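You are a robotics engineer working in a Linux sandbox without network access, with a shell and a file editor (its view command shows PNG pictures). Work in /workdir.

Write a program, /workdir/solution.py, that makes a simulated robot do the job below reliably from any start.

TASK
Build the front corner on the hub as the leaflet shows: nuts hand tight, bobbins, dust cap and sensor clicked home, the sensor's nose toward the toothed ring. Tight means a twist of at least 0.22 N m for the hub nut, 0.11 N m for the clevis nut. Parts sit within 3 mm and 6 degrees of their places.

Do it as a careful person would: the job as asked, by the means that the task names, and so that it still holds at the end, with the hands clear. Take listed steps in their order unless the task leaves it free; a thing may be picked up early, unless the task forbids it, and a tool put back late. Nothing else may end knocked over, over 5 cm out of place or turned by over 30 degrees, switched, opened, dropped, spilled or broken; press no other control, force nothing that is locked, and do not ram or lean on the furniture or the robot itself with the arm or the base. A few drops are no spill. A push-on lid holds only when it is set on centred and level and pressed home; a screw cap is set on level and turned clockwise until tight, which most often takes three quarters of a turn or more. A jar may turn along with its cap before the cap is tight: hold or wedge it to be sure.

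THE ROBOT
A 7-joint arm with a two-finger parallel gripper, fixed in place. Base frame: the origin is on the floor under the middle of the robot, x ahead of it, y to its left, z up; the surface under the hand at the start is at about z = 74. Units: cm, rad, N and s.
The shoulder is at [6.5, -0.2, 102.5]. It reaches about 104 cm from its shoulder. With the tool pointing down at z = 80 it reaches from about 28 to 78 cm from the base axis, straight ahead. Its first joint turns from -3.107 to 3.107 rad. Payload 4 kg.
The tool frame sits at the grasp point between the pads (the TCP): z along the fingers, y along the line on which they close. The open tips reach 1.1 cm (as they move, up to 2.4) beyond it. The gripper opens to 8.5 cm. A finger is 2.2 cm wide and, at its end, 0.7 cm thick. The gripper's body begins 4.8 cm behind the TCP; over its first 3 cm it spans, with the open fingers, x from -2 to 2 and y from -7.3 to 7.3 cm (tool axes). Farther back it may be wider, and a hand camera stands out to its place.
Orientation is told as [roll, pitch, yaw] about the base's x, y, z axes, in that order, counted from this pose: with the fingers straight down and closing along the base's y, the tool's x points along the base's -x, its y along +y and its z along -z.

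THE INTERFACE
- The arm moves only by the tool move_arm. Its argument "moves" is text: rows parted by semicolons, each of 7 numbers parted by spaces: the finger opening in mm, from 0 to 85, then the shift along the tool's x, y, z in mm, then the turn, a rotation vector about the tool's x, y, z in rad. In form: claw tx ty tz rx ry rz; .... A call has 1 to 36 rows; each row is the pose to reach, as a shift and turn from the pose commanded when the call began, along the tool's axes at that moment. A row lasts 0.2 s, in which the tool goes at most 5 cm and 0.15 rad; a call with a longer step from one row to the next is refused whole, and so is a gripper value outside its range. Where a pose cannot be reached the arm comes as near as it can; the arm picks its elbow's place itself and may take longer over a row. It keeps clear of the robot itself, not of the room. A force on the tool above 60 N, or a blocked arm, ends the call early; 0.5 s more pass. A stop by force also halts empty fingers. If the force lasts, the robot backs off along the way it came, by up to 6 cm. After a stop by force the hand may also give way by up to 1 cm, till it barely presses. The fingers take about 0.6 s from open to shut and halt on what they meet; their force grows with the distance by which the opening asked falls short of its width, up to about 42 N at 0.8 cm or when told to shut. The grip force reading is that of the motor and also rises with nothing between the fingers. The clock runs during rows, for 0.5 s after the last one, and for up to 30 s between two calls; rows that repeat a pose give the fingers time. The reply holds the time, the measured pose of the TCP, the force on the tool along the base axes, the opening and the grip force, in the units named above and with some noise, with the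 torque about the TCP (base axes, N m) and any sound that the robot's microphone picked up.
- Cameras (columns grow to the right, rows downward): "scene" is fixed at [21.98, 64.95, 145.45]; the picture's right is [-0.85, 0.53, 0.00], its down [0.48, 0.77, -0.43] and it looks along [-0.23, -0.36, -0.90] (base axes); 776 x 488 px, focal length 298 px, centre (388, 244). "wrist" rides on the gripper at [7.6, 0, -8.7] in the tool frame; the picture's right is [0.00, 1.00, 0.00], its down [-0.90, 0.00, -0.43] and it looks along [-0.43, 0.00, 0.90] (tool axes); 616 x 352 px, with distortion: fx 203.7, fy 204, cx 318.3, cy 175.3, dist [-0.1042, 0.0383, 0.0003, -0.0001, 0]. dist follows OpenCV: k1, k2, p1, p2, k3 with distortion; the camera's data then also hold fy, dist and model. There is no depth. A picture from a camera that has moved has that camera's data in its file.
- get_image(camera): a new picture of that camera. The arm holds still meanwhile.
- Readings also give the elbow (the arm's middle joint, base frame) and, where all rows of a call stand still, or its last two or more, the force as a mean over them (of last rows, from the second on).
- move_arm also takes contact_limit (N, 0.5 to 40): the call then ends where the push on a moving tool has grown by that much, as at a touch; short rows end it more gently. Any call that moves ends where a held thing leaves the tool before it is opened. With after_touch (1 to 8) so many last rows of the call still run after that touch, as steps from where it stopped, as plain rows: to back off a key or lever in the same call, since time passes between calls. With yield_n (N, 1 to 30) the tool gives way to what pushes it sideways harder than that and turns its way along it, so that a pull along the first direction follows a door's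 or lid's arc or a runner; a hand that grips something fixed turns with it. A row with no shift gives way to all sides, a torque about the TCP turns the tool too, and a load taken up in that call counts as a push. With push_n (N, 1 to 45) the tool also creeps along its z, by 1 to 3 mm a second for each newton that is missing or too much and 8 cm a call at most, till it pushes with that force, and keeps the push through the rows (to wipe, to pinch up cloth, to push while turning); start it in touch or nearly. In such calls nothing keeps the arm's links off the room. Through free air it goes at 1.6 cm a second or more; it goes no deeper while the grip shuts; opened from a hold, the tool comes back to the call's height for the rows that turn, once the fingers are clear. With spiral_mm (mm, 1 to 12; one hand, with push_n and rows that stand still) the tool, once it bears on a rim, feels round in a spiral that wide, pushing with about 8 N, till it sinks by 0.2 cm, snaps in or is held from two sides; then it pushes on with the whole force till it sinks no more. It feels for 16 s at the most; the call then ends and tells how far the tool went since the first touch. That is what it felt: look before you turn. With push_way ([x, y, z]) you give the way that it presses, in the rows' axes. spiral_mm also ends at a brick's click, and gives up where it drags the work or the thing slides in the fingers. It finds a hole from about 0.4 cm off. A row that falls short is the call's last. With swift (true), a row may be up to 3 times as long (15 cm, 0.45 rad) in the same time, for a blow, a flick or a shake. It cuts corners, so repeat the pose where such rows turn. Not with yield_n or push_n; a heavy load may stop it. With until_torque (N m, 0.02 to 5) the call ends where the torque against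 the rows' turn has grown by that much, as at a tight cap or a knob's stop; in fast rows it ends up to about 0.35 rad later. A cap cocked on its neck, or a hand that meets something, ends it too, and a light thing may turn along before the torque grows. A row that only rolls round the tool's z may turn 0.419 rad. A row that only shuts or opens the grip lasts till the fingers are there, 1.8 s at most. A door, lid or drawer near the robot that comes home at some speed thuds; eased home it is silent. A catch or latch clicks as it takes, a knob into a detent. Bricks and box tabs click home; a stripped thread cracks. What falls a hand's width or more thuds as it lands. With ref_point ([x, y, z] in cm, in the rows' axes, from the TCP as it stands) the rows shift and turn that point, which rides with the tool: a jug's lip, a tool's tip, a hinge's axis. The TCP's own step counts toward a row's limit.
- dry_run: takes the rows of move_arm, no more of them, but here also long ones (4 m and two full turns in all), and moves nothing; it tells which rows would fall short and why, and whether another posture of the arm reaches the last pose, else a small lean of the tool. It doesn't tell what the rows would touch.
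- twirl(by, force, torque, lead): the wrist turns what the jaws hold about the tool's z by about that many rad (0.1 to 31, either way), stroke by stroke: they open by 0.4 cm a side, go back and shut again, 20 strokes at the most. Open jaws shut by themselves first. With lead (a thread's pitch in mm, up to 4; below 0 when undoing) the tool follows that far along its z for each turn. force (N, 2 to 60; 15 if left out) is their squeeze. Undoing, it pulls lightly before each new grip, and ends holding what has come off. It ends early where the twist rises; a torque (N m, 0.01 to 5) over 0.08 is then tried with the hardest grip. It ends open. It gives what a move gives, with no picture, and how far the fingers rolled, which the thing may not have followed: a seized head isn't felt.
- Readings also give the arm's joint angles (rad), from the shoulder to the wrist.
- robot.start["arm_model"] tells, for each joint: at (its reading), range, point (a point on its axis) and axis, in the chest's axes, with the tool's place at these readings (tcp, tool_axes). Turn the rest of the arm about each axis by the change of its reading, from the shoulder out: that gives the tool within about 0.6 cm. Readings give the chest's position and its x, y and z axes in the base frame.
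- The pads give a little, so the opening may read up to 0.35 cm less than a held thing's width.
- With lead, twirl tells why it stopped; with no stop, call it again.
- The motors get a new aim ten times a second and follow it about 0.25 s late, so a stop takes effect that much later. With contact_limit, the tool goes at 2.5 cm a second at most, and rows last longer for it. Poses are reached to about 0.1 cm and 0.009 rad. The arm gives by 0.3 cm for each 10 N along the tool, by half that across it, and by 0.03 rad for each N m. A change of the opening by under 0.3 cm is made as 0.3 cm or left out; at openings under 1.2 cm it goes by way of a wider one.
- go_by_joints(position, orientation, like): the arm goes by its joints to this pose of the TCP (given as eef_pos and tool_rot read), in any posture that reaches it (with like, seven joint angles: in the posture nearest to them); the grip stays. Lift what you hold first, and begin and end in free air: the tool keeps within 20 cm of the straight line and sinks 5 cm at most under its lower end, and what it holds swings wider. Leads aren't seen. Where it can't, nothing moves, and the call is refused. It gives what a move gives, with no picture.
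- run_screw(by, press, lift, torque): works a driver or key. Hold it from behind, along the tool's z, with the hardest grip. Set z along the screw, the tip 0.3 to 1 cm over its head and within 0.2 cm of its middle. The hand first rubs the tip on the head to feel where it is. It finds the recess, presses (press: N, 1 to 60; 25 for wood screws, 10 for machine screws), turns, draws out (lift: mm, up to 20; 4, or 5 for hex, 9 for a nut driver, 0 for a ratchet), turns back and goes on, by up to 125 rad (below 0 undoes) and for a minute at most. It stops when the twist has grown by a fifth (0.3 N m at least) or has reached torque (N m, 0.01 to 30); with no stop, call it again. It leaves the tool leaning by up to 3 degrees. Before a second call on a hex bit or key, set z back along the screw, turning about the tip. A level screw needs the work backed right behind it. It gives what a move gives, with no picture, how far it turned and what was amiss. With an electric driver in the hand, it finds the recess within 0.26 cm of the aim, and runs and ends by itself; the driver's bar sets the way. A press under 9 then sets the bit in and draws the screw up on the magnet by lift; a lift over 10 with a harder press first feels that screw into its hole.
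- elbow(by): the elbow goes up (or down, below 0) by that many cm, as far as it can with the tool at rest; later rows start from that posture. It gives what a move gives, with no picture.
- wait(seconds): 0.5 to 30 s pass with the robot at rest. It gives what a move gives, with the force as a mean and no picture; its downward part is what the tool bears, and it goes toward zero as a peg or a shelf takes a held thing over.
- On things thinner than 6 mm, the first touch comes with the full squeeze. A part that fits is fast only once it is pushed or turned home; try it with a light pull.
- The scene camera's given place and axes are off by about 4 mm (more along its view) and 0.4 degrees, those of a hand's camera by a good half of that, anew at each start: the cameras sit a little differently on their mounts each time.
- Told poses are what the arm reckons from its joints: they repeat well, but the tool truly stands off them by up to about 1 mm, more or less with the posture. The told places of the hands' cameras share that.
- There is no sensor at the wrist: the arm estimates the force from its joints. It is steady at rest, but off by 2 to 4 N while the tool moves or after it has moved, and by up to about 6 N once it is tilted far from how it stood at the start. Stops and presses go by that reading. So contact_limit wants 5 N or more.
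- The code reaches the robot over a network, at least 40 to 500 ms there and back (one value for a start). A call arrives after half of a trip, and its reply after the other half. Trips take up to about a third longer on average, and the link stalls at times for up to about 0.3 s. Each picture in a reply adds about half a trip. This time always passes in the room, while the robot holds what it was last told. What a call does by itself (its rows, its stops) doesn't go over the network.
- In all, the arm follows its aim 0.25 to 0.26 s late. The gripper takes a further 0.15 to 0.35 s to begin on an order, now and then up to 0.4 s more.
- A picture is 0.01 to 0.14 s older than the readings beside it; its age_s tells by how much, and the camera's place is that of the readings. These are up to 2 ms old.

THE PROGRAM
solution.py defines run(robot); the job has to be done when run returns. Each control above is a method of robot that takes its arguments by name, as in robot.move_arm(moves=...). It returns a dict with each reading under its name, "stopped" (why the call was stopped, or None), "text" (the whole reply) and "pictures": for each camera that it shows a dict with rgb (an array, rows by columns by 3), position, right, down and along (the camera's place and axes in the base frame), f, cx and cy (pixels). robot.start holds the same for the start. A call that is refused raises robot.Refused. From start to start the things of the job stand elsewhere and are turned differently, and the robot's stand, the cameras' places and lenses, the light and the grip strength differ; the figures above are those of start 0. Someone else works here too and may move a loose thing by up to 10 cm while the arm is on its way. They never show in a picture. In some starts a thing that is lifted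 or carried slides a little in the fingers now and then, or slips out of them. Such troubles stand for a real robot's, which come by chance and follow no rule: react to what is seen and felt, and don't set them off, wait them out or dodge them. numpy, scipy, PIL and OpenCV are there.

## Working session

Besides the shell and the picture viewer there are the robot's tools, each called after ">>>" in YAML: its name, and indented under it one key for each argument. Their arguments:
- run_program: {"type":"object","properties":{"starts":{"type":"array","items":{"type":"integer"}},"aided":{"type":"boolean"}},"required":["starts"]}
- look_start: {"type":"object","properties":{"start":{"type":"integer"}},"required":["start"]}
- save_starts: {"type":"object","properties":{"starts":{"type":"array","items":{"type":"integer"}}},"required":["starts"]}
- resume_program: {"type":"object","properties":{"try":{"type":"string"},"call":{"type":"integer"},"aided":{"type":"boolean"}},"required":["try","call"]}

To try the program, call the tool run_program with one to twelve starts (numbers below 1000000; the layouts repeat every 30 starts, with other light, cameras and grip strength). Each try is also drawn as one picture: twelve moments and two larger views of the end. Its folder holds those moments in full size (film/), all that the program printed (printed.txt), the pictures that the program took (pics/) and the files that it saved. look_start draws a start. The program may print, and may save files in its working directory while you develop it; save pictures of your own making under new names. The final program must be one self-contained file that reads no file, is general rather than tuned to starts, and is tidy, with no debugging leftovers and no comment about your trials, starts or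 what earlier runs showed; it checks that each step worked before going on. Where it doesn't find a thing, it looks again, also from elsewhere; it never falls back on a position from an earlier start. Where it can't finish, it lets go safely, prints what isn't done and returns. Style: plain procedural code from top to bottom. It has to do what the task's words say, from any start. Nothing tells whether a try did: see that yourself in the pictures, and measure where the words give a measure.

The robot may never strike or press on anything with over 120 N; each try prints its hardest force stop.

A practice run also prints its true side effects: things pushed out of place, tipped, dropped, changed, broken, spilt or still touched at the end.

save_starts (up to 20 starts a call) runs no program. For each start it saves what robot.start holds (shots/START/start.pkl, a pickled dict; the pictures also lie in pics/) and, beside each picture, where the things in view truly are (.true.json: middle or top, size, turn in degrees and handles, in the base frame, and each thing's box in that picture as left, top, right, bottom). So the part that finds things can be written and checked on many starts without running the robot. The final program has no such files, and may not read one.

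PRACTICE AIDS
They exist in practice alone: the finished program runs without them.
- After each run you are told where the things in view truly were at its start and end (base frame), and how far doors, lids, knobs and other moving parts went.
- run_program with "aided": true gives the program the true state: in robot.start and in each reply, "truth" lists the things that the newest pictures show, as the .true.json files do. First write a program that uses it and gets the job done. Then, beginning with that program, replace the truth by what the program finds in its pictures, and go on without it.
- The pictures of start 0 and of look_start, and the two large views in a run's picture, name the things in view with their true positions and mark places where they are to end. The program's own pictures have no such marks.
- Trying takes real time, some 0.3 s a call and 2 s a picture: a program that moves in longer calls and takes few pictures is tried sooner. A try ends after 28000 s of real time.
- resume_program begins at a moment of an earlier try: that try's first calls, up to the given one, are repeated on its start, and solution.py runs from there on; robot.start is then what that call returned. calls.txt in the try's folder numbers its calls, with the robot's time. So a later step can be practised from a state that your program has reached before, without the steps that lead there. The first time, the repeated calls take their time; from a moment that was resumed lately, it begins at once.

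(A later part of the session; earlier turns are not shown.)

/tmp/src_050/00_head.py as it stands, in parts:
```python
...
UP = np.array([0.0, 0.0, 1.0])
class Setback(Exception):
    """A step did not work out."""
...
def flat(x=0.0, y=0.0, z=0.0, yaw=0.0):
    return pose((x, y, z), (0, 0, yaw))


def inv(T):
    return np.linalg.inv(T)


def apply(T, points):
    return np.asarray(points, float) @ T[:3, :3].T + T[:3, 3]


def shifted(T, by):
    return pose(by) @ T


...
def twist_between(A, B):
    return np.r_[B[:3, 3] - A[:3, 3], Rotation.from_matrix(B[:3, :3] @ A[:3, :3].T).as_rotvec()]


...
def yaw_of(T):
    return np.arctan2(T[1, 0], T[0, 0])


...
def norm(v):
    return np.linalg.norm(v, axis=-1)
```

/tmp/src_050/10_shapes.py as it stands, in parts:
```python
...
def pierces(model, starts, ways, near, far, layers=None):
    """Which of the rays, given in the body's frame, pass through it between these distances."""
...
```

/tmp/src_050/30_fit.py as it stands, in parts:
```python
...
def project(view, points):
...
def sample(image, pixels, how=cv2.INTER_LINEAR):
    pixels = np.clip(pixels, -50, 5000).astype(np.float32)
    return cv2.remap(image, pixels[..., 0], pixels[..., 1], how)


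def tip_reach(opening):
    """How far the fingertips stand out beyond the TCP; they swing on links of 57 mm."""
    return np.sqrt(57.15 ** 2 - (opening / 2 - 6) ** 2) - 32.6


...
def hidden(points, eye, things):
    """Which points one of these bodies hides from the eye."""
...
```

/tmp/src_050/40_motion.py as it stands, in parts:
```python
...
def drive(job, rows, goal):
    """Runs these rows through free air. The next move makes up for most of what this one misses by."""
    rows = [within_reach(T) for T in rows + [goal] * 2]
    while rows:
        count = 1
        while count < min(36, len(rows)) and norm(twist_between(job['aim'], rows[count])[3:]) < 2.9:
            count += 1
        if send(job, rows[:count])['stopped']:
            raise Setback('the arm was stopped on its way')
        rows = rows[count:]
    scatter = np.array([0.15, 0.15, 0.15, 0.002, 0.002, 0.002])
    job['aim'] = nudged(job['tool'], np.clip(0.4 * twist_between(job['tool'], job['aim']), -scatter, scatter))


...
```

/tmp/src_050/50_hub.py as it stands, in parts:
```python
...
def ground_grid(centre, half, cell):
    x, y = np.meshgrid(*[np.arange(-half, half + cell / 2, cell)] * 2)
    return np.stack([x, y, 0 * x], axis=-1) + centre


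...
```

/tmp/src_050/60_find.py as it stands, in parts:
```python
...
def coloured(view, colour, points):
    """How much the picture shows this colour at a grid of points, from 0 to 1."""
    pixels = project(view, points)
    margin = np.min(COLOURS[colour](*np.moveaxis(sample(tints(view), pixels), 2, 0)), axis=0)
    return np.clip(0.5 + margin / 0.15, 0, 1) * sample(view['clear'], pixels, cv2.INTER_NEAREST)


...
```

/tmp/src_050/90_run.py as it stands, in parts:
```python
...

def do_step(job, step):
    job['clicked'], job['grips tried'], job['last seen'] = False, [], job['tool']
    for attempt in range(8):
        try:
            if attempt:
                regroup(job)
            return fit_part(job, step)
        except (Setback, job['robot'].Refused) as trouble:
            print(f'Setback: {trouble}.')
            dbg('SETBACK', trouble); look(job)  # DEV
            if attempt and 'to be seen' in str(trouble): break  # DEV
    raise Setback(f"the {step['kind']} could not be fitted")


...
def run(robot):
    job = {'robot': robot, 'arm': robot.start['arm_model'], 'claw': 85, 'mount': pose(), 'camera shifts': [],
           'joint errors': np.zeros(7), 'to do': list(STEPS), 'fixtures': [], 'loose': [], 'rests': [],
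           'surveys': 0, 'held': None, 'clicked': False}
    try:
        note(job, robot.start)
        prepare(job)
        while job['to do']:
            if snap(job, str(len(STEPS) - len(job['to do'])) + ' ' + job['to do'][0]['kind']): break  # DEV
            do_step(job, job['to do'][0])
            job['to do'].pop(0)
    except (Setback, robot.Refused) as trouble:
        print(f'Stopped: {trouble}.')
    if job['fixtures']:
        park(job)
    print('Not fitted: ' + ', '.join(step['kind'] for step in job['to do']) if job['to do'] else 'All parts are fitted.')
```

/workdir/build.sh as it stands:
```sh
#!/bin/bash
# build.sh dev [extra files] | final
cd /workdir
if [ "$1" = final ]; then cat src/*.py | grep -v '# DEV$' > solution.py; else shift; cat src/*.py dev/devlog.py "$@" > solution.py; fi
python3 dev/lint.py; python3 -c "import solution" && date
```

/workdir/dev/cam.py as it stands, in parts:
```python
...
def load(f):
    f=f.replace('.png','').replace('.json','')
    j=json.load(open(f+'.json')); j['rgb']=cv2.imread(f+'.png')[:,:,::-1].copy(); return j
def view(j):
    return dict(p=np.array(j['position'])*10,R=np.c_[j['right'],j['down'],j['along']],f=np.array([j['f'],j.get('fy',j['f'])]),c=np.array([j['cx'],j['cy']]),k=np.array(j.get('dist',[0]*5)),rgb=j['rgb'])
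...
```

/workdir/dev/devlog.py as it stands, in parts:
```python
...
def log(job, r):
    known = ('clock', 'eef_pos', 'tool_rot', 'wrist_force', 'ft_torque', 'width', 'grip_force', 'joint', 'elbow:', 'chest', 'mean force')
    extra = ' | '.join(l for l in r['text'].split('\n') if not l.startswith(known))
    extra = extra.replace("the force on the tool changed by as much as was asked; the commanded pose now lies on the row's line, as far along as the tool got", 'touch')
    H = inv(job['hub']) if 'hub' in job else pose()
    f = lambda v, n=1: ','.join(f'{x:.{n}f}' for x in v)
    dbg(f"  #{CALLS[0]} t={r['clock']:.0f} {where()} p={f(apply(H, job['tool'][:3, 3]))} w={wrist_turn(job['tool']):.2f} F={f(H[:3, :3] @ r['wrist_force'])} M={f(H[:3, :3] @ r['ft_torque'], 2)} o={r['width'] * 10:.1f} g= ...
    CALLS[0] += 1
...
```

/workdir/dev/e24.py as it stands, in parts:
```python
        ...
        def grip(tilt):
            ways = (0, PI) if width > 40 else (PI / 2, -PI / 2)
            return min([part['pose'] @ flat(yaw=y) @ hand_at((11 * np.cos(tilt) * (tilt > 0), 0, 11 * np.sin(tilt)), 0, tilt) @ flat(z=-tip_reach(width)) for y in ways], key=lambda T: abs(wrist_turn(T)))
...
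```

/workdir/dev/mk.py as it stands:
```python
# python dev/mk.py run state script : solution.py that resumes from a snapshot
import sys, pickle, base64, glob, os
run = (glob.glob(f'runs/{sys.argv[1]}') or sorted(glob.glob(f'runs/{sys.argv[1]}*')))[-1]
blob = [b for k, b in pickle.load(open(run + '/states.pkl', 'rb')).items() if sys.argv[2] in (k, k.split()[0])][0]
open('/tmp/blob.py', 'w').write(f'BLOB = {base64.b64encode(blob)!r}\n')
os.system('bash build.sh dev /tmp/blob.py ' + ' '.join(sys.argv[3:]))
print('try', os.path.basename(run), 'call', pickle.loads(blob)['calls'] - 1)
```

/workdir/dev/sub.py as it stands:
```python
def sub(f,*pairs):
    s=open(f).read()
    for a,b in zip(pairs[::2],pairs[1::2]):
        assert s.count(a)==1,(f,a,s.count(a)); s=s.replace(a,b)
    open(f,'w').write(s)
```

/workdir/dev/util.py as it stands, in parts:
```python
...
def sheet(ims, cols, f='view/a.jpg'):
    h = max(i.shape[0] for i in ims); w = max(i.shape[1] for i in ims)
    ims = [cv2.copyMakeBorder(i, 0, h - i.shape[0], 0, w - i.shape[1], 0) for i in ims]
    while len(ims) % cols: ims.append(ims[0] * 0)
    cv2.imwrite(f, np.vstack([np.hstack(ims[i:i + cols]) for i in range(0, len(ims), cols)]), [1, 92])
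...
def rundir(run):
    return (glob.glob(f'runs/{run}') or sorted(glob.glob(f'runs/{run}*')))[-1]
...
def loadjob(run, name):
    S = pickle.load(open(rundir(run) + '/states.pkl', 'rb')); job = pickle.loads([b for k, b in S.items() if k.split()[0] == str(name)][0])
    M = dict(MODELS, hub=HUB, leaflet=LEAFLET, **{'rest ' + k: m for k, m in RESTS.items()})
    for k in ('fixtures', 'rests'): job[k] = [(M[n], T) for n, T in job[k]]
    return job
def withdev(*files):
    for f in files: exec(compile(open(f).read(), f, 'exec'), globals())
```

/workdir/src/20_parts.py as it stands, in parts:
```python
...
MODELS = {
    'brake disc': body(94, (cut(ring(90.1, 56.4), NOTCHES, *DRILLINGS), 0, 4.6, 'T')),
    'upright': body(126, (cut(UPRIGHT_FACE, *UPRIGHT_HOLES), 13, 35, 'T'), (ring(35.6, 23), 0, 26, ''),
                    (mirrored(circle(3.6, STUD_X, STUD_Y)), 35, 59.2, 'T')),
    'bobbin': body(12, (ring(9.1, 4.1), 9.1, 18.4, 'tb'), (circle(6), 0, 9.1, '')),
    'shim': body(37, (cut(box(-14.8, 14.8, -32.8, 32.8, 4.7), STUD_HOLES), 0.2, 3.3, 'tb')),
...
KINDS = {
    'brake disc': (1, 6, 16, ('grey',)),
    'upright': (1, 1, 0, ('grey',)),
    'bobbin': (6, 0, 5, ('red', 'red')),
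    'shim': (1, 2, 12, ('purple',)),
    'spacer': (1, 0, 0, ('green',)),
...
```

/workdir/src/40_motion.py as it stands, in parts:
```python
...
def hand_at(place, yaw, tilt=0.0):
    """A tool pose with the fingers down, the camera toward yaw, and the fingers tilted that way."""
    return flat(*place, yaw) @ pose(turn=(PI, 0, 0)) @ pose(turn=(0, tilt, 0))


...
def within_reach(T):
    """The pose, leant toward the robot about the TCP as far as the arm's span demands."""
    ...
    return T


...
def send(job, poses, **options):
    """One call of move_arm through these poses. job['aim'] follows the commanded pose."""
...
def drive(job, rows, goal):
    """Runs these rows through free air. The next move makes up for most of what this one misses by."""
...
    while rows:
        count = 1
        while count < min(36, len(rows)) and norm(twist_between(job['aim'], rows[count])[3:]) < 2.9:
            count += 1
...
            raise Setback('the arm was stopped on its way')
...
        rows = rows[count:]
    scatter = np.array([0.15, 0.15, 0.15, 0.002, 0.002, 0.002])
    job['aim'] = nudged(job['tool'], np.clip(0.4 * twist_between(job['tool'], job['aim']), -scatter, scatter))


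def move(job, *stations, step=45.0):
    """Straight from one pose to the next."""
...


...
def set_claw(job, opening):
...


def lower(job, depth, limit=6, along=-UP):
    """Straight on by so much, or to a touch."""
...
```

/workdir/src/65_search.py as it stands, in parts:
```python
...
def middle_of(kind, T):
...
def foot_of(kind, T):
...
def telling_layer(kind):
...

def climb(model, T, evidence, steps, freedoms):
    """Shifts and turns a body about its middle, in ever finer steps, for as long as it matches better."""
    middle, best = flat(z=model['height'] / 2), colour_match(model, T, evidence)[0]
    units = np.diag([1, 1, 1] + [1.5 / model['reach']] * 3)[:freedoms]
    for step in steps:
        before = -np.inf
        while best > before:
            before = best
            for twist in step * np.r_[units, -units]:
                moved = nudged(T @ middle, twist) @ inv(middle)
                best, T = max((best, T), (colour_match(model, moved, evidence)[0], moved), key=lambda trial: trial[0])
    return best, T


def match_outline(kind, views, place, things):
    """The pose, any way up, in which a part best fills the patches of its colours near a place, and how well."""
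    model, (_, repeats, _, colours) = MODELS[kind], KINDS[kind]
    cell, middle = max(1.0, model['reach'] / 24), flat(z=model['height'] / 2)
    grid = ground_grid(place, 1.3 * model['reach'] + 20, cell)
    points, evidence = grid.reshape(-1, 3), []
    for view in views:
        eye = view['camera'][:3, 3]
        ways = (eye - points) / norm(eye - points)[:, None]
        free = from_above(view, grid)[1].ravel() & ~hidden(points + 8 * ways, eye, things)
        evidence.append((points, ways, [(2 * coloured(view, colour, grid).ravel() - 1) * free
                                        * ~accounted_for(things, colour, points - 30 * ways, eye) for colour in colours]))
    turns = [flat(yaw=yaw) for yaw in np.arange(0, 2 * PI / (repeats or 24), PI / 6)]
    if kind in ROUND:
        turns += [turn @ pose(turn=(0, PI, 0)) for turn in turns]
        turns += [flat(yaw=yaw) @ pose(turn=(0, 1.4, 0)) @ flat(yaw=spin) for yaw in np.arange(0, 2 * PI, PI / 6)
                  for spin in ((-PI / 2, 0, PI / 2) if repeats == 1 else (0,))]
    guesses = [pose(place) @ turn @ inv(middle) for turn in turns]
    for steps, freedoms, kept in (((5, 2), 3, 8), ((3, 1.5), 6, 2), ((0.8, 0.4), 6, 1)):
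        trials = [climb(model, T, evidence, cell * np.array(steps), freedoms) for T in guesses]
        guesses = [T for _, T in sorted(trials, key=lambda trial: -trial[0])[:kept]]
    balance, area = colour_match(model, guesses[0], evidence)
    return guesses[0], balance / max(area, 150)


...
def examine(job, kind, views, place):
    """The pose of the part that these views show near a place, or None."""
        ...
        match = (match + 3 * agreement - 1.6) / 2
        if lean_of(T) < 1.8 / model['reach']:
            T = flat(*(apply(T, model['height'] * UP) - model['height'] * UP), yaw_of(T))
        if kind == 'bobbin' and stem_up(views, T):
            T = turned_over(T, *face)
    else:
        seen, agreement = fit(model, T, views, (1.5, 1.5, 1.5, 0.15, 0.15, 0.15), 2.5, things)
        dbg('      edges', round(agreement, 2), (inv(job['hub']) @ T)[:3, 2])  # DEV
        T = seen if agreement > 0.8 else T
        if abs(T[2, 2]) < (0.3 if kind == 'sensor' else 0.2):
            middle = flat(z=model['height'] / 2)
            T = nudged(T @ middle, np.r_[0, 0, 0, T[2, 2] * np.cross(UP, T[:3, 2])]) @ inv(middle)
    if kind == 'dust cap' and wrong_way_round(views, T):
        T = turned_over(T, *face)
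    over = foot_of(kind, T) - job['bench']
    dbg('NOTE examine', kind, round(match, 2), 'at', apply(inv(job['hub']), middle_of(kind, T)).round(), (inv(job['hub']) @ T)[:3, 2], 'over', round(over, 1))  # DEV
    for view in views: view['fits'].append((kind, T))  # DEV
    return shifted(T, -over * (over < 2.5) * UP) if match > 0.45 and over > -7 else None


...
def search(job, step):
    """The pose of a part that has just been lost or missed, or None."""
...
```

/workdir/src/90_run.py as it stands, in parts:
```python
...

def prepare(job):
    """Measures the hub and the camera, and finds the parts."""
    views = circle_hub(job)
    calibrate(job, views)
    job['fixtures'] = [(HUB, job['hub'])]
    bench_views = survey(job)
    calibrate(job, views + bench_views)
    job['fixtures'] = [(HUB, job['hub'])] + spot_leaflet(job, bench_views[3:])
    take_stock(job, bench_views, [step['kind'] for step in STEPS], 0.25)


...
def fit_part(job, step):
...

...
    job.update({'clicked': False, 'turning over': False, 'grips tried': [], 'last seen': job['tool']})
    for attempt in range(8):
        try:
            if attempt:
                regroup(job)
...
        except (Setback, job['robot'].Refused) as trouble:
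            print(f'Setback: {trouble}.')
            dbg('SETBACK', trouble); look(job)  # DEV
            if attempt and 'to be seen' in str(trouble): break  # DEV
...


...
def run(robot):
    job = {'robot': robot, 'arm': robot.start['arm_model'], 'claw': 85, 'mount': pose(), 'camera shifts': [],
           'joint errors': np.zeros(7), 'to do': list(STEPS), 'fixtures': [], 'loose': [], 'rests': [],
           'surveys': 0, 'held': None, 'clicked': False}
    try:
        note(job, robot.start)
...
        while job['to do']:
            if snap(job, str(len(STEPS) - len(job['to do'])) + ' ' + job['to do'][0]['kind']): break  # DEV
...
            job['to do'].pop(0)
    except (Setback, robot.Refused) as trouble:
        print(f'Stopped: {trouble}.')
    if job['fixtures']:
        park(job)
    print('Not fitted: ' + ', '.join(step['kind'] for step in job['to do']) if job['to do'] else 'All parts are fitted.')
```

View /workdir/runs/051_start116/film.png

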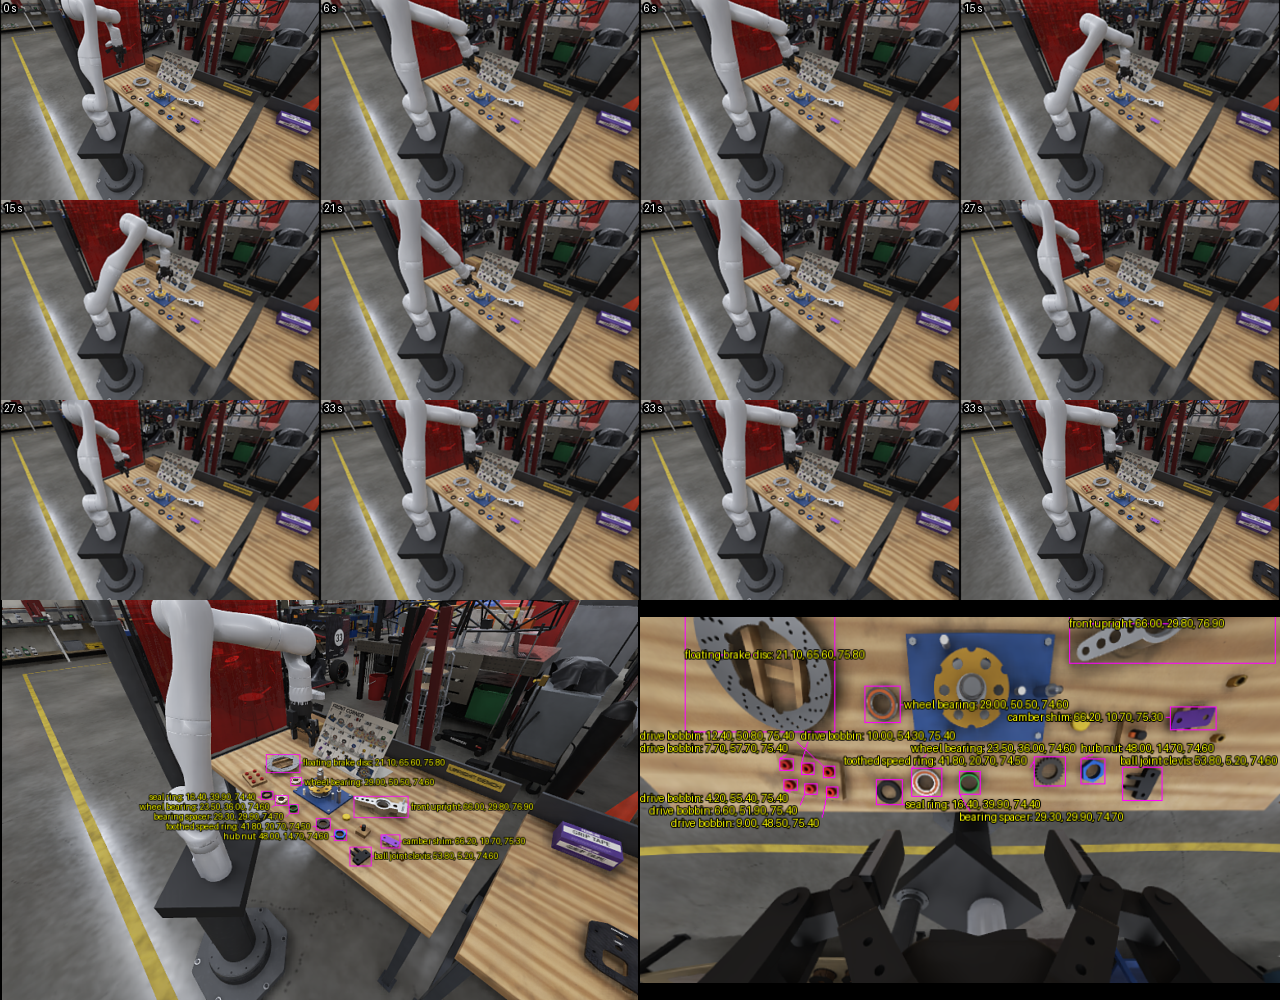

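```bash
cd /workdir && python3 - <<'E'
exec(open('dev/sub.py').read())
sub('src/40_motion.py',
'''    rows = [within_reach(T) for T in rows + [goal] * 2]
''', '''    rows, halted = [within_reach(T) for T in rows + [goal] * 2], False
''',
'''        if send(job, rows[:count])['stopped']:
            raise Setback('the arm was stopped on its way')
''', '''        stop = send(job, rows[:count])['stopped']
        if stop and (halted or 'blocked' not in stop or 'outside' in stop or norm(job['reply']['wrist_force']) > 15):
            raise Setback('the arm was stopped on its way')
        if stop:  # it has touched nothing, so it may go on
            gaps = [norm(twist_between(job['aim'], T) * (1, 1, 1, 330, 330, 330)) for T in rows[:count]]
            count, halted = np.argmin(gaps), True
''')
sub('src/90_run.py',
'''def do_step(job, step):
''', '''def persist(job, work, *details):
    """Does a piece of work, and begins it anew after a setback."""
''',
'''            return fit_part(job, step)
''', '''            return work(job, *details)
''',
'''    raise Setback(f"the {step['kind']} could not be fitted")''', '''    raise Setback('there were too many setbacks in one step')''',
'''        prepare(job)
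''', '''        persist(job, prepare)
''',
"do_step(job, job['to do'][0])", "persist(job, fit_part, job['to do'][0])")
sub('R', "print(t,[l for l in open(d+'/log.txt') if l.startswith('== ')][-1].split('call')[1].strip())", "print(t,(['call']+[l for l in open(d+'/log.txt') if l.startswith('== ')])[-1].split('call')[1].strip())")
E
cat dev/t18.py; ./P 051_start101 472 480; ./P 051_start101 535 541; ./P 051_start115 612 635; ./R 051_start118 | grep "13 clevis" | sed 's/examine [a-z ]*/ex /g; s/ wrist [-0-9.]*//g; s/the clevis nut //g' | cut -c1-1200
```

```text
# replays every examine of a run offline
exec(open('dev/env.py').read()); withdev('src/65_search.py','src/60_find.py')
for r in sys.argv[2:]:
    R=pickle.load(open(rundir(r)+'/views.pkl','rb')); pics=[]; done=[]
    def V(i): return dict(R[i],image=cv2.imdecode(R[i]['image'],-1).astype(np.float32),clear=cv2.imdecode(R[i]['clear'],-1))
    for l in open(rundir(r)+'/log.txt'):
        if l.startswith('== '): job=loadjob(r,l.split()[1]); k=job['to do'][0]['kind']; L=[p for p in job['loose'] if p['kind']==k][:1]; job['loose']=[p for p in job['loose'] if not any(p is q for q in L)]
        if m:=re.search(r'picture (\d+)',l): pics.append(int(m[1]))
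        if l.startswith('NOTE examine') and re.search(sys.argv[1],l):
            at=np.array([float(x) for x in re.search(r'at \[(.*?)\]',l)[1].split()])
            if sum(norm(at-d)<5 for d in done)>1: continue
            done.append(at); out=[]
            def dbg(*a): out.append(re.sub(r' +',' ',' '.join(map(str,a))))
            views=[V(i) for i in pics[-3:]]; examine(job,k,views,apply(job['hub'],at)+(0,0,4))
            j=dict(job,loose=list(job['loose']),rests=[]); update_stock(j,views)
            print(pics[-3],re.sub(r' +',' ',l[12:-1]),'->',' '.join(out).replace('NOTE ','').replace('np.float64','')[:170])
#472=116:look_aro #474=117:look_aro #476=118:look_aro #478=119:look_aro #480=120:look_aro 
#536=145:look_aro #538=146:look_aro #540=147:look_aro 
#614=163:do_step #625=164:look_aro #627=165:look_aro #629=166:look_aro #631=167:look_aro #633=168:look_aro #635=169:look_aro 
13 clevis nut: #617 !! FORCED drop at [-44 -37 158.] =0.3c0.03(0.8 -0.1 -0.7) lean0.058 #637 ex 0.83 at [39 24 51.] [0.75 0.62 0.23] over 42.4 #637 retrieve 126.0 tilt 0.0 width 13.8 #641 !! the fingers met something on their way to #655 ex 1.0 at [ -0 5 121.] [0.07 0.59 0.8 ] over 112.4 #655 retrieve 14.2 tilt 0.0 width 13.8 #659 !! the fingers met something on their way to #685 ex 0.93 at [ 33 -34 80.] [ 0.31 -0.71 0.64] over 71.0 #685 retrieve 15.7 tilt 0.3 width 13.8 #690 !! the fingers did not close well on #704 ex 1.0 at [ 0 4 146.] [-0.33 -0.58 0.75] over 136.8 #704 retrieve -4.6 tilt 0.0 width 11.0 #709 !! the fingers did not close well on #735 ex 1.0 at [ 0 3 143.] [0.13 0.77 0.63] over 134.5 #735 retrieve -3.4 tilt 0.0 width 13.8 #740 !! the fingers did not close well on #766 ex 0.9 at [ 32 -33 75.] [ 0.24 -0.71 0.66] over 65.8 #766 retrieve 25.0 tilt 1.15 width 13.8 #771 !! the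 fingers did not close well on #787 ex 0.99 at [ 1 4 146.] [ 0.22 -0.66 0.72] over 136.6 #787 retrieve -4.5 tilt 0.0 width 11.0 #792 !! the fingers did not close well on the clevis nut
```

```bash
cd /workdir && cat > dev/t20.py <<'E'
# python dev/t20.py run:idx ... : crops round the last fit, with the colour masks
exec(open('dev/env.py').read())
C={}; ims=[]
for a in sys.argv[1:]:
    r,i=a.split(':'); C[r]=C.get(r) or pickle.load(open(rundir(r)+'/views.pkl','rb')); v=C[r][int(i)]
    v=dict(v,image=cv2.imdecode(v['image'],-1).astype(np.float32),clear=cv2.imdecode(v['clear'],-1))
    k,T=v['fits'][-1]; grid=ground_grid(middle_of(k,T),20,0.2)
    im=np.clip(sample(v['image'],project(v,grid)),0,255).astype(np.uint8)[:,:,::-1]
    eye=v['camera'][:3,3]; P=grid.reshape(-1,3); W=(eye-P)/norm(eye-P)[:,None]
    hit=pierces(MODELS[k],apply(inv(T),P),W@T[:3,:3],-300,300,[0,1]).reshape(grid.shape[:2])
    m=np.dstack([hit*160.]+[coloured(v,c,grid)*255 for c in KINDS[k][3]]).astype(np.uint8)
    ims+=[im.copy(),m]
sheet(ims,6)
E
python3 dev/t20.py 051_start101:117 051_start101:118 051_start101:119 051_start101:120 2>&1 | tail -3; python3 dev/t20.py 051_start101:118 051_start101:119 051_start101:120 051_start101:146 051_start101:147 051_start101:148 051_start115:167 051_start115:168 051_start115:169; sed -n '/^def tints/,/^def sightings/p' src/60_find.py src/50_hub.py src/30_fit.py | head -80
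```

```text
    k,T=v['fits'][-1]; grid=ground_grid(middle_of(k,T),20,0.2)
        ~~~~~~~~~^^^^
IndexError: list index out of range
def tints(view):
    """Lightness, redness and blueness of each pixel, against the wood in that picture."""
    if 'tints' not in view:
        red, green, blue = np.moveaxis(np.log(view['image'] + 10), 2, 0)
        values = np.stack([green, red - green, blue - green], axis=-1)
        wood = (view['clear'] > 0) & (abs(red - green - 0.27) < 0.17) & (abs(green - blue - 0.33) < 0.17)
        view['tints'] = values - (np.median(values[wood], axis=0) if wood.any() else np.float32((5, 0.2, -0.3)))
    return view['tints']


def coloured(view, colour, points):
    """How much the picture shows this colour at a grid of points, from 0 to 1."""
    pixels = project(view, points)
    margin = np.min(COLOURS[colour](*np.moveaxis(sample(tints(view), pixels), 2, 0)), axis=0)
    return np.clip(0.5 + margin / 0.15, 0, 1) * sample(view['clear'], pixels, cv2.INTER_NEAREST)


def stencil(shape, reach, cell, yaw):
    """A filter that answers to a patch of this shape with nothing like it right around."""
    half = cell * np.ceil((reach + 8) / cell)
    x, y, _ = np.moveaxis(apply(flat(yaw=-yaw), ground_grid(0, half, cell)), 2, 0)
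    distance = shape(x, y)
    face, band = distance < 0, (distance > 1.5) & (distance < 6 + cell)
    return (face / face.sum() - band / band.sum()).astype(np.float32)


def covered(things, points, margin):
    """Which points lie over or under one of these bodies."""
    hit = np.zeros(points.shape[:-1], bool)
    for model, T in things:
        near = norm(points[..., :2] - T[:2, 3]) < 1.42 * model['reach'] + margin
        local = apply(inv(T), points[near])
        hit[near] |= np.any([inside(model, layer, local, margin) for layer in range(len(model['layers']))], axis=0)
    return hit


def solid(things, points):
    """Which points lie within one of these bodies."""
    hit = np.zeros(len(points), bool)
    for model, T in things:
        local = apply(inv(T), points)
        for layer, (_, bottom, top, _) in enumerate(model['layers']):
            hit |= inside(model, layer, local) & (bottom < local[:, 2]) & (local[:, 2] < top)
    return hit


def spot(kind, view, centre, half, taken, bare):
    """Likely poses of a part whose underside lies level with the centre of a square, each with a score.

    bare: the share of wood that has to show around the part for the full score.
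    """
    model, (count, repeats, _, colours) = MODELS[kind], KINDS[kind]
    reach = model['reach']
    cell = np.clip(reach / 45, 1.0, 5.0)
    grid = ground_grid(centre, half + reach, cell)
    maps = [coloured(view, colour, grid + layer[2] * UP) for colour, layer in zip(colours[:2], model['layers'])]
    yaws = np.arange(0, 2 * PI / repeats, min(2.5 * cell / reach, 1.6 / repeats)) if repeats else [0.0]
    scores = np.array([sum(weight * cv2.filter2D(image, -1, stencil(layer[0], reach, cell, yaw), borderType=0)
                           for weight, image, layer in zip((1, 0.4), maps, model['layers'])) for yaw in yaws])
    halo = np.maximum(stencil(ring(reach + 8, reach), reach, cell, 0), 0)
    best = scores.max(axis=0) * np.minimum(cv2.filter2D(coloured(view, 'wood', grid), -1, halo) / bare, 1)
    sight = grid - view['camera'][:3, 3]
    best[covered(taken, grid, 6) | covered(taken, grid - sight / sight[..., 2:] * model['layers'][0][2], 6)] = 0
    found = []
    while len(found) < count + 2 and best.max() > 0.2:
        at = np.unravel_index(best.argmax(), best.shape)
        found.append((best[at], flat(*grid[at], yaws[scores[:, at[0], at[1]].argmax()])))
        best[norm(grid - grid[at]) < 1.2 * reach] = 0
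    return found


def sightings(kind, view, centre, half, taken, bare=0.8):
```

View /workdir/view/a.jpg

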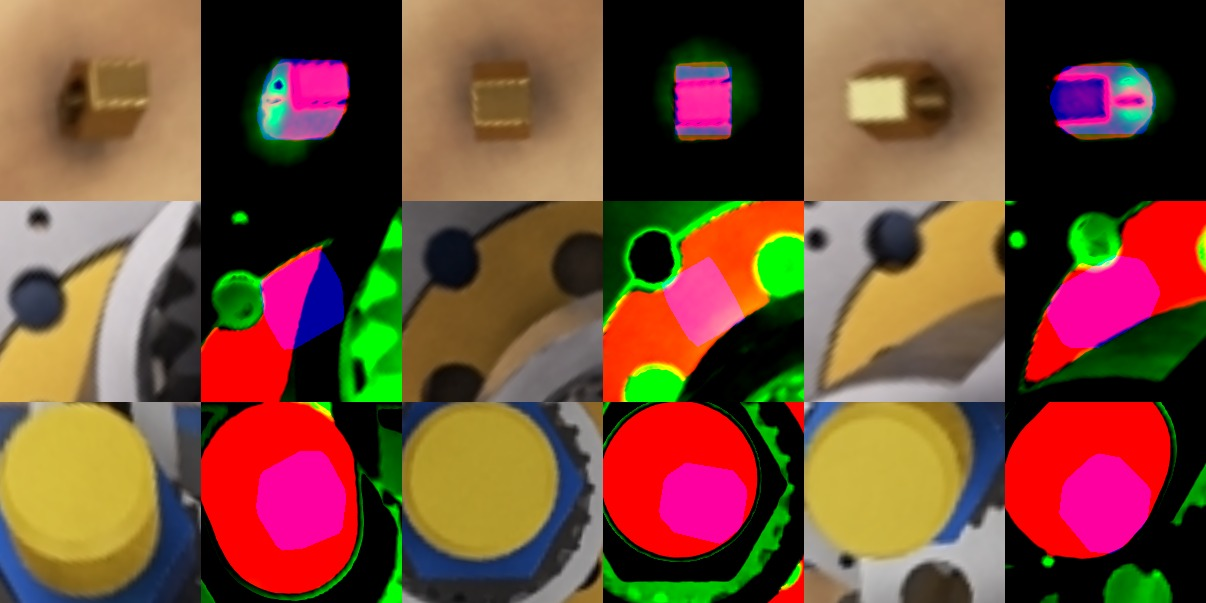

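```bash
cd /workdir && python3 - <<'E'
exec(open('dev/sub.py').read())
sub('src/65_search.py',
'''def climb(model''', '''def overflow(model, T, evidence, layer):
    """The share of a band around a body's outline that has the colour of one of its layers, too."""
    alike = []
    for points, ways, shades in evidence:
        hits = pierces(model, apply(inv(T), points), ways @ T[:3, :3], -300, 300, range(len(shades)))
        outside = cv2.distanceTransform(np.uint8(~hits).reshape(round(len(hits) ** 0.5), -1), cv2.DIST_L2, 3).ravel()
        alike += list(shades[layer][(2 < outside) & (outside < 5)] > 0)
    return np.mean(alike + [False])


def climb(model''',
'''    return guesses[0], balance / max(area, 150)
''', '''    dbg('      spill', round(overflow(model, guesses[0], evidence, telling_layer(kind)), 2))  # DEV
    return guesses[0], balance / max(area, 150) - 2 * overflow(model, guesses[0], evidence, telling_layer(kind))
''')
E
cat > dev/t18.py <<'E'
# replays every examine of a run offline
exec(open('dev/env.py').read()); withdev('src/65_search.py','src/60_find.py')
for r in sys.argv[2:]:
    R=pickle.load(open(rundir(r)+'/views.pkl','rb')); pics=[]; done=[]
    def V(i): return dict(R[i],image=cv2.imdecode(R[i]['image'],-1).astype(np.float32),clear=cv2.imdecode(R[i]['clear'],-1))
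    for l in open(rundir(r)+'/log.txt'):
        if l.startswith('== '): job=loadjob(r,l.split()[1]); k=job['to do'][0]['kind']; L=[p for p in job['loose'] if p['kind']==k][:1]; job['loose']=[p for p in job['loose'] if not any(p is q for q in L)]
        if m:=re.search(r'picture (\d+)',l): pics.append(int(m[1]))
        if l.startswith('NOTE examine') and re.search(sys.argv[1],l):
            at=np.array([float(x) for x in re.search(r'at \[(.*?)\]',l)[1].split()])
            if sum(norm(at-d)<5 for d in done)>0: continue
            done.append(at); out=[]
            def dbg(*a): out.append(a)
            views=[V(i) for i in pics[-3:]]; examine(job,k,views,apply(job['hub'],at)+(0,0,4))
            e=out[-1]; g=lambda n:[a[1] for a in out if a[0].strip()==n][0]
            print(k,'|',r.replace('_start',':'),pics[-3],'was',re.search(r'(-?\d\.\d+) at',l)[1],'now',e[2],'spill',g('spill'),'edges',g('edges'),*e[4].astype(int),'z',round(e[5][2],1),flush=True)
E
ls runs | grep "^0\(39\|4[1245789]\|51\)" | OMP_NUM_THREADS=1 xargs -P3 -n4 python3 dev/t18.py . > /tmp/ex.txt 2>&1; wc -l /tmp/ex.txt; grep "clevis nut" /tmp/ex.txt | cut -c14- | sort; echo; grep -v "clevis nut" /tmp/ex.txt | awk '{for(i=1;i<=NF;i++) if($i=="spill") s=$(i+1); if (s>0.08 || $0 !~ /spill/) print}' | sort | head -50
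```

```text
272 /tmp/ex.txt
041:46 206 was 0.98 now 0.97 spill 0.0 edges 0.93 449 -37 5 z 1.0
044:82 114 was 0.82 now 0.85 spill 0.0 edges 0.81 -91 -11 116 z 0.0
044:82 120 was 0.68 now 0.67 spill 0.0 edges 0.77 297 -118 6 z 0.0
044:87 87 was 0.86 now 0.86 spill 0.0 edges 0.79 146 -66 8 z -0.0
045:106 89 was 0.51 now 0.49 spill 0.03 edges 0.79 -80 -21 117 z 1.0
048:101 140 was 0.84 now 0.84 spill 0.0 edges 0.92 421 -73 5 z 1.0
051:101 118 was 0.42 now 0.42 spill 0.0 edges 0.8 -235 -154 7 z 0.0
051:101 121 was 0.55 now 0.08 spill 0.01 edges 0.0 -48 7 12 z 0.0
051:101 131 was -0.02 now 0.1 spill 0.1 edges 0.44 -36 28 74 z 0.0
051:101 134 was 0.36 now -0.1 spill 0.24 edges 0.26 -41 -31 96 z 0.2
051:101 146 was 0.97 now 0.27 spill 0.35 edges 0.12 3 -43 60 z 0.2
051:101 178 was 0.59 now 0.07 spill 0.24 edges 0.21 -34 -35 79 z 0.5
051:101 185 was 0.94 now -0.09 spill 0.52 edges 0.16 1 45 57 z 0.6
051:101 192 was 0.65 now 0.8 spill 0.02 edges 1.0 -50 1 63 z -0.0
051:101 202 was 0.3 now 0.58 spill 0.01 edges 0.92 -48 0 69 z -0.0
051:101 214 was 0.99 now -0.23 spill 0.61 edges 0.14 0 4 145 z 0.7
051:115 146 was 0.77 now 0.76 spill 0.0 edges 0.9 300 -45 5 z 1.0
051:115 152 was 0.53 now 0.54 spill 0.0 edges 0.86 280 -32 7 z -0.0
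051:115 167 was 1.0 now -0.42 spill 0.71 edges 0.1 -1 2 145 z 0.7
051:115 180 was 0.87 now 0.89 spill 0.0 edges 0.83 -162 180 6 z -0.0
051:115 196 was 0.59 now 0.57 spill 0.0 edges 0.8 286 -29 7 z 0.0
051:115 209 was 0.82 now 0.79 spill 0.0 edges 0.91 154 -43 5 z 1.0
051:118 110 was 0.81 now 0.8 spill 0.0 edges 0.68 232 -158 6 z 0.0
051:118 132 was 0.75 now 0.75 spill 0.0 edges 0.73 323 -116 4 z 1.0
051:118 161 was 0.83 now 0.3 spill 0.31 edges 0.17 34 33 47 z 0.6
051:118 168 was 1.0 now 0.66 spill 0.05 edges 0.0 -1 3 117 z 0.7
051:118 181 was 0.93 now 0.4 spill 0.28 edges 0.22 33 -34 77 z 0.2
051:118 188 was 1.0 now -0.2 spill 0.6 edges 0.12 1 3 145 z 0.8
051:118 214 was 0.9 now 0.26 spill 0.32 edges 0.28 32 -35 71 z 0.7
051:120 112 was 0.9 now 0.91 spill 0.0 edges 0.85 350 -119 4 z 1.0
051:120 118 was 0.82 now 0.79 spill 0.0 edges 0.68 336 -102 7 z 0.0
051:120 152 was 0.82 now 0.83 spill 0.0 edges 0.81 381 -61 5 z 1.0

    R=pickle.load(open(rundir(r)+'/views.pkl','rb')); pics=[]; done=[]
  File "/workdir/dev/t18.py", line 4, in <module>
EOFError: Ran out of input
Traceback (most recent call last):
brake disc | 049:0 20 was 0.92 now -0.92 spill 0.41 edges 0.07 387 -367 24 z 1.0
brake disc | 049:0 23 was 0.64 now -0.87 spill 0.39 edges 0.07 472 -311 28 z 0.9
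brake disc | 049:0 27 was 0.91 now -0.84 spill 0.38 edges 0.06 478 -313 59 z 1.0
brake disc | 049:119 18 was 0.86 now -0.66 spill 0.41 edges 0.07 493 -307 55 z 1.0
brake disc | 049:119 21 was 0.54 now -1.0 spill 0.62 edges 0.06 394 -364 -66 z 1.0
brake disc | 049:119 25 was 0.88 now -0.28 spill 0.57 edges 0.06 -244 -397 -195 z 0.8
brake disc | 049:20 17 was 1.0 now -0.79 spill 0.51 edges 0.09 503 -306 58 z 0.9
brake disc | 049:20 20 was 0.75 now -0.85 spill 0.5 edges 0.07 464 -311 21 z 1.0
brake disc | 049:20 24 was 0.89 now 0.36 spill 0.1 edges 0.15 -328 17 -48 z 0.7
brake disc | 049:20 34 was 0.67 now -0.83 spill 0.5 edges 0.09 439 -302 57 z 1.0
brake disc | 049:26 26 was 0.89 now -0.91 spill 0.54 edges 0.05 480 -306 75 z 0.9
brake disc | 049:26 29 was 0.66 now -0.88 spill 0.5 edges 0.05 455 -314 22 z 1.0
brake disc | 049:26 33 was 0.91 now -0.89 spill 0.53 edges 0.04 472 -312 61 z 1.0
clevis | 041:46 182 was 0.63 now 0.35 spill 0.13 edges 0.24 -51 59 61 z 0.0
clevis | 041:46 192 was 0.29 now 0.12 spill 0.17 edges 0.35 -41 59 54 z 0.0
seal ring | 039:29 201 was 0.12 now -0.37 spill 0.23 edges 0.23 3 -4 127 z -0.0
seal ring | 039:29 216 was 0.98 now 0.64 spill 0.35 edges 0.89 -59 -33 56 z 1.0
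seal ring | 041:45 56 was 0.39 now 0.06 spill 0.13 edges 0.19 105 2 28 z 0.0
seal ring | 041:45 62 was 1.02 now 0.92 spill 0.12 edges 0.94 0 0 113 z 1.0
seal ring | 042:58 61 was 0.82 now 0.91 spill 0.11 edges 0.94 0 0 112 z 1.0
toothed ring | 048:118 82 was 0.61 now 0.49 spill 0.15 edges 0.63 1 0 106 z 1.0
upright | 042:58 87 was -0.41 now -0.62 spill 0.39 edges 0.11 4 -248 119 z 1.0
upright | 048:100 73 was 0.82 now -0.48 spill 0.2 edges 0.08 244 -326 213 z 1.0
upright | 048:100 95 was -0.42 now 0.31 spill 0.28 edges 0.07 218 -331 169 z 0.6
upright | 048:116 87 was -0.03 now -0.36 spill 0.12 edges 0.2 53 214 62 z 1.0
upright | 048:118 65 was 0.98 now 0.74 spill 0.22 edges 0.92 -7 2 96 z 1.0
```

```bash
cd /workdir && grep -v "clevis nut\| 049:" /tmp/ex.txt | grep spill | awk '{z=$NF; if (z<0.85 && z>-0.85) print}' | sort | sed 's/ was [-0-9.]*//; s/ spill / s/; s/ edges / e/; s/ now / m/' | awk -F'|' '{if ($1!=p) printf "\n%s:", $1; p=$1; split($2,a," "); printf " %s/%s/%s%s;", substr(a[3],2), substr(a[4],2), substr(a[5],2), (substr(a[5],2)+0<0.6 ? " [" a[1] " " a[2] " @" a[6] "," a[7] "," a[8] "]" : "")}'; echo; grep -v " 049:" /tmp/ex.txt | grep spill | awk '{for(i=1;i<=NF;i++) {if($i=="now") m=$(i+1)}; z=$NF; if ((z>=0.85||z<=-0.85) && m<0.7) print}' | sort
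```

```text
bearing : -0.0/0.0/0.26 [041:43 101 @-70,-7,71]; 0.11/0.01/0.21 [041:43 104 @50,4,80]; 0.0/0.0/0.0 [041:43 74 @-24,7,48]; -0.55/0.0/0.0 [041:43 86 @87,1,43]; 0.01/0.0/0.94; -0.13/0.0/0.0 [041:45 112 @-9,-10,48]; 0.08/0.01/0.16 [041:45 124 @40,3,82]; 0.13/0.0/0.54 [041:45 133 @-25,11,76]; 0.02/0.0/0.12 [041:57 106 @-70,1,81]; 0.0/0.0/0.0 [041:57 109 @47,-12,56]; 0.23/0.0/0.14 [041:57 112 @61,18,83]; -0.04/0.0/0.0 [041:57 118 @12,-18,24]; 0.03/0.0/0.11 [041:57 158 @36,0,64]; 0.01/0.0/0.01 [041:57 161 @-70,1,75]; 0.0/0.0/0.07 [041:57 167 @-39,118,-7]; 0.0/0.0/0.28 [041:57 179 @-28,-1,68]; 0.0/0.0/0.0 [041:57 58 @-54,37,21];
bobbin : 0.81/0.0/0.58 [039:12 57 @13,-56,56]; 0.81/0.0/0.81; 0.86/0.0/0.81; 0.82/0.0/0.86; 0.82/0.0/0.9; 0.85/0.0/0.88; 0.85/0.0/0.82; 0.85/0.0/0.86; 0.86/0.0/0.81; 0.83/0.0/0.82; 0.81/0.0/0.73; 0.86/0.0/0.79; 0.88/0.0/0.82; 0.89/0.0/0.95; 0.86/0.0/0.85; 0.75/0.0/0.79; 0.79/0.0/0.72; 0.75/0.0/0.77; 0.84/0.0/0.74; 0.79/0.0/0.7; 0.82/0.0/0.56 [044:82 32 @-277,-121,20]; 0.81/0.0/0.91; 0.91/0.0/0.85; 0.92/0.0/0.82; 0.77/0.0/0.75; 0.83/0.0/0.75; 0.84/0.0/0.73;
clevis : 0.35/0.13/0.24 [041:46 182 @-51,59,61]; 0.12/0.17/0.35 [041:46 192 @-41,59,54];
dust cap : 0.66/0.0/0.78;
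hub nut : 0.68/0.0/0.84; 0.66/0.0/0.85; 0.64/0.0/0.87; 0.65/0.0/0.89; 0.67/0.0/0.88; 0.67/0.0/0.86; 0.58/0.0/0.76; 0.57/0.0/0.82; 0.62/0.0/0.83; 0.6/0.0/0.81;
seal ring : -0.37/0.23/0.23 [039:29 201 @3,-4,127]; 0.01/0.03/0.32 [039:29 204 @-14,-5,95]; 0.88/0.01/0.67; 0.06/0.13/0.19 [041:45 56 @105,2,28]; 0.01/0.07/0.05 [041:45 59 @-88,118,-194]; 0.03/0.07/0.24 [042:58 58 @252,-149,1];
sensor : 0.7/0.0/0.7; 0.7/0.0/0.89; 0.71/0.0/0.85; 0.71/0.0/0.83; 0.68/0.0/0.74; 0.73/0.0/0.8; 0.75/0.0/0.34 [044:81 76 @62,-43,41]; 0.53/0.0/0.62; 0.7/0.01/0.28 [044:81 86 @44,51,52]; 0.72/0.02/0.34 [044:81 95 @68,34,49]; 0.7/0.0/0.96; 0.73/0.0/0.83; 0.69/0.0/0.72; 0.79/0.0/0.74; 0.76/0.0/0.8; 0.72/0.0/0.91; 0.78/0.0/0.82;
upright : 0.28/0.03/0.14 [048:100 86 @682,-178,-9]; 0.31/0.28/0.07 [048:100 95 @218,-331,169];
bearing | 041:43 110 was -0.8 now -0.8 spill 0.0 edges 0.0 -13 -11 59 z 1.0
bearing | 041:43 113 was -0.8 now -0.8 spill 0.0 edges 0.0 46 -3 35 z 1.0
bearing | 041:43 71 was -0.8 now -0.8 spill 0.0 edges 0.0 5 -3 53 z 1.0
bearing | 041:43 83 was 0.02 now -0.57 spill 0.0 edges 0.15 64 104 5 z 1.0
bearing | 041:43 92 was -0.04 now -0.8 spill 0.0 edges 0.0 -9 3 -12 z 1.0
bearing | 041:45 100 was -0.8 now -0.8 spill 0.0 edges 0.0 4 -8 59 z 1.0
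bearing | 041:57 127 was -0.31 now -0.8 spill 0.0 edges 0.0 0 3 64 z 1.0
bearing | 041:57 130 was -0.8 now -0.04 spill 0.0 edges 0.51 -54 1 44 z 1.0
bearing | 041:57 136 was -0.79 now -0.8 spill 0.0 edges 0.0 -70 194 36 z 1.0
bearing | 041:57 139 was -0.08 now -0.8 spill 0.0 edges 0.0 75 -27 -45 z 1.0
bearing | 041:57 149 was -0.8 now -0.8 spill 0.0 edges 0.0 -26 10 28 z 1.0
bearing | 041:57 176 was -0.06 now -0.8 spill 0.0 edges 0.0 -3 8 69 z 1.0
bearing | 041:57 185 was -0.8 now -0.8 spill 0.0 edges 0.0 55 193 23 z 1.0
bearing | 041:57 188 was -0.8 now -0.8 spill 0.0 edges 0.0 4 0 62 z 1.0
bearing | 041:57 45 was 0.59 now 0.36 spill 0.0 edges 0.78 15 -125 4 z 1.0
bearing | 041:57 67 was 0.0 now -0.8 spill 0.0 edges 0.0 61 60 -149 z 1.0
bearing | 041:57 94 was -0.8 now -0.8 spill 0.0 edges 0.0 -23 2 35 z 1.0
bobbin | 039:12 109 was 1.11 now 0.66 spill 0.0 edges 0.99 -355 -168 13 z 1.0
bobbin | 039:6 213 was -0.8 now -0.8 spill 0.0 edges 0.0 -165 62 -94 z -1.0
clevis nut | 045:106 89 was 0.51 now 0.49 spill 0.03 edges 0.79 -80 -21 117 z 1.0
seal ring | 039:29 213 was -0.41 now -0.24 spill 0.05 edges 0.37 215 -138 2 z 1.0
seal ring | 039:29 216 was 0.98 now 0.64 spill 0.35 edges 0.89 -59 -33 56 z 1.0
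seal ring | 041:45 44 was -0.44 now -0.22 spill 0.06 edges 0.4 229 -122 2 z 1.0
sensor | 048:120 94 was 0.57 now 0.57 spill 0.0 edges 0.97 143 94 18 z -1.0
toothed ring | 048:118 82 was 0.61 now 0.49 spill 0.15 edges 0.63 1 0 106 z 1.0
upright | 042:47 66 was 0.33 now 0.31 spill 0.03 edges 0.54 135 178 41 z 1.0
upright | 042:58 87 was -0.41 now -0.62 spill 0.39 edges 0.11 4 -248 119 z 1.0
upright | 048:100 73 was 0.82 now -0.48 spill 0.2 edges 0.08 244 -326 213 z 1.0
upright | 048:115 69 was 0.39 now 0.21 spill 0.05 edges 0.49 228 125 42 z 1.0
upright | 048:116 87 was -0.03 now -0.36 spill 0.12 edges 0.2 53 214 62 z 1.0
```

```bash
cd /workdir && python3 - <<'E'
exec(open('dev/sub.py').read())
sub('src/65_search.py',
'''        T = seen if agreement > 0.8 else T
''', '''        T, match = seen if agreement > 0.8 else T, match + (agreement - 0.5) / 2
''',
'''    over = foot_of(kind, T) - job['bench']
''', '''    over, crown = foot_of(kind, T) - job['bench'], apply(T, model['hull'])
    if over > 15 and sum(hidden(crown, view['camera'][:3, 3], things).mean() < 0.8 for view in views) < 2:
        match = 0.0  # a single view does not tell how far off a patch is
''')
E
sed -i 's/over, crown =/over, hull =/; s/hidden(crown,/hidden(hull,/' src/65_search.py
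ls runs | grep "^0\(39\|4[124578]\|51\)" | grep -v 051_start116 | OMP_NUM_THREADS=1 xargs -P3 -n1 python3 dev/t18.py . > /tmp/ex2.txt 2>&1; grep spill /tmp/ex2.txt | awk '{for(i=1;i<=NF;i++) {if($i=="now") m=$(i+1); if($i=="was") w=$(i+1)}; if ((w>0.45) != (m>0.45) || (m>0.45 && m<0.6)) print}' | sort
```

```text
bearing | 041:45 97 was 0.3 now 1.08 spill 0.03 edges 0.94 33 62 58 z 1.0
bearing | 041:57 42 was 0.27 now 1.15 spill 0.0 edges 0.97 -161 -167 5 z 1.0
bearing | 041:57 45 was 0.59 now 0.36 spill 0.0 edges 0.78 15 -125 4 z 1.0
bearing | 041:57 55 was 0.3 now 1.17 spill 0.0 edges 0.98 66 -115 6 z 1.0
clevis nut | 045:106 89 was 0.51 now 0.49 spill 0.03 edges 0.79 -80 -21 117 z 1.0
clevis nut | 051:101 118 was 0.42 now 0.57 spill 0.0 edges 0.8 -235 -154 7 z 0.0
clevis nut | 051:101 121 was 0.55 now -0.17 spill 0.01 edges 0.0 -48 7 12 z 0.0
clevis nut | 051:101 146 was 0.97 now 0.08 spill 0.35 edges 0.12 3 -43 60 z 0.2
clevis nut | 051:101 178 was 0.59 now -0.08 spill 0.24 edges 0.21 -34 -35 79 z 0.5
clevis nut | 051:101 185 was 0.94 now -0.26 spill 0.52 edges 0.16 1 45 57 z 0.6
clevis nut | 051:101 192 was 0.65 now 0.0 spill 0.02 edges 1.0 -50 1 63 z -0.0
clevis nut | 051:101 214 was 0.99 now -0.41 spill 0.61 edges 0.14 0 4 145 z 0.7
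clevis nut | 051:115 167 was 1.0 now -0.62 spill 0.71 edges 0.1 -1 2 145 z 0.7
clevis nut | 051:118 161 was 0.83 now 0.14 spill 0.31 edges 0.17 34 33 47 z 0.6
clevis nut | 051:118 168 was 1.0 now 0.0 spill 0.05 edges 0.0 -1 3 117 z 0.7
clevis nut | 051:118 181 was 0.93 now 0.26 spill 0.28 edges 0.22 33 -34 77 z 0.2
clevis nut | 051:118 188 was 1.0 now -0.39 spill 0.6 edges 0.12 1 3 145 z 0.8
clevis nut | 051:118 214 was 0.9 now 0.15 spill 0.32 edges 0.28 32 -35 71 z 0.7
clevis | 041:46 182 was 0.63 now 0.23 spill 0.13 edges 0.24 -51 59 61 z 0.0
sensor | 044:81 83 was 0.29 now 0.59 spill 0.0 edges 0.62 64 -43 38 z 0.0
sensor | 044:81 86 was 0.32 now 0.59 spill 0.01 edges 0.28 44 51 52 z -0.5
toothed ring | 048:118 82 was 0.61 now 0.49 spill 0.15 edges 0.63 1 0 106 z 1.0
upright | 042:50 84 was 0.3 now 0.92 spill 0.01 edges 0.94 183 37 29 z 1.0
upright | 048:100 73 was 0.82 now -0.48 spill 0.2 edges 0.08 244 -326 213 z 1.0
```

```bash
cd /workdir; cat > dev/e25.py <<'E'

def fit_part(job, step):
    seat = job['hub'] @ flat(z=126)
    def truth(tag):
        r = job['robot'].get_image(camera='wrist'); tr = r['truth']; tr = tr['things'] if isinstance(tr, dict) else tr
        dbg('NOTE', tag, [(t['name'], t['centre'], t.get('tilt'), t['foot_top_z']) for t in tr if t['name'] in ('dust cap', 'hub nut')])
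    def pull():
        job['claw'] = 45; grip = hand_at(seat[:3, 3] + (3 + tip_reach(32)) * UP, yaw_of(job['aim']))
        move(job, shifted(grip, 30 * UP)); move(job, grip, step=10); set_claw(job, 0); out = []
        for k in range(5):
            send(job, [shifted(job['aim'], 1 * UP)] * 4); out.append((round(job['tool'][2, 3] - grip[2, 3], 1), job['reply']['wrist_force'][2]))
        dbg('NOTE pull', out); send(job, [grip] * 3); set_claw(job, 45); move(job, shifted(grip, 30 * UP)); truth('after pull')
    truth('first'); pull()
    tool = hand_at(seat[:3, 3] + (13 + tip_reach(0)) * UP, yaw_of(job['aim']))
    set_claw(job, 0); move(job, shifted(tool, 6 * UP), step=10); lower(job, 10)
    for force in (20, 33, 45):
        send(job, [job['aim']] * 6, push_n=force); dbg('NOTE push', force, round(job['tool'][2, 3] - tool[2, 3], 1))
    job['claw'] = 60; move(job, shifted(tool, 30 * UP)); truth('after push'); pull()
    del job['to do'][1:]
E
python3 dev/mk.py 051_start100 9 dev/e25.py
```

```text
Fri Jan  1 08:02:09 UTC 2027
try 051_start100 call 343
```

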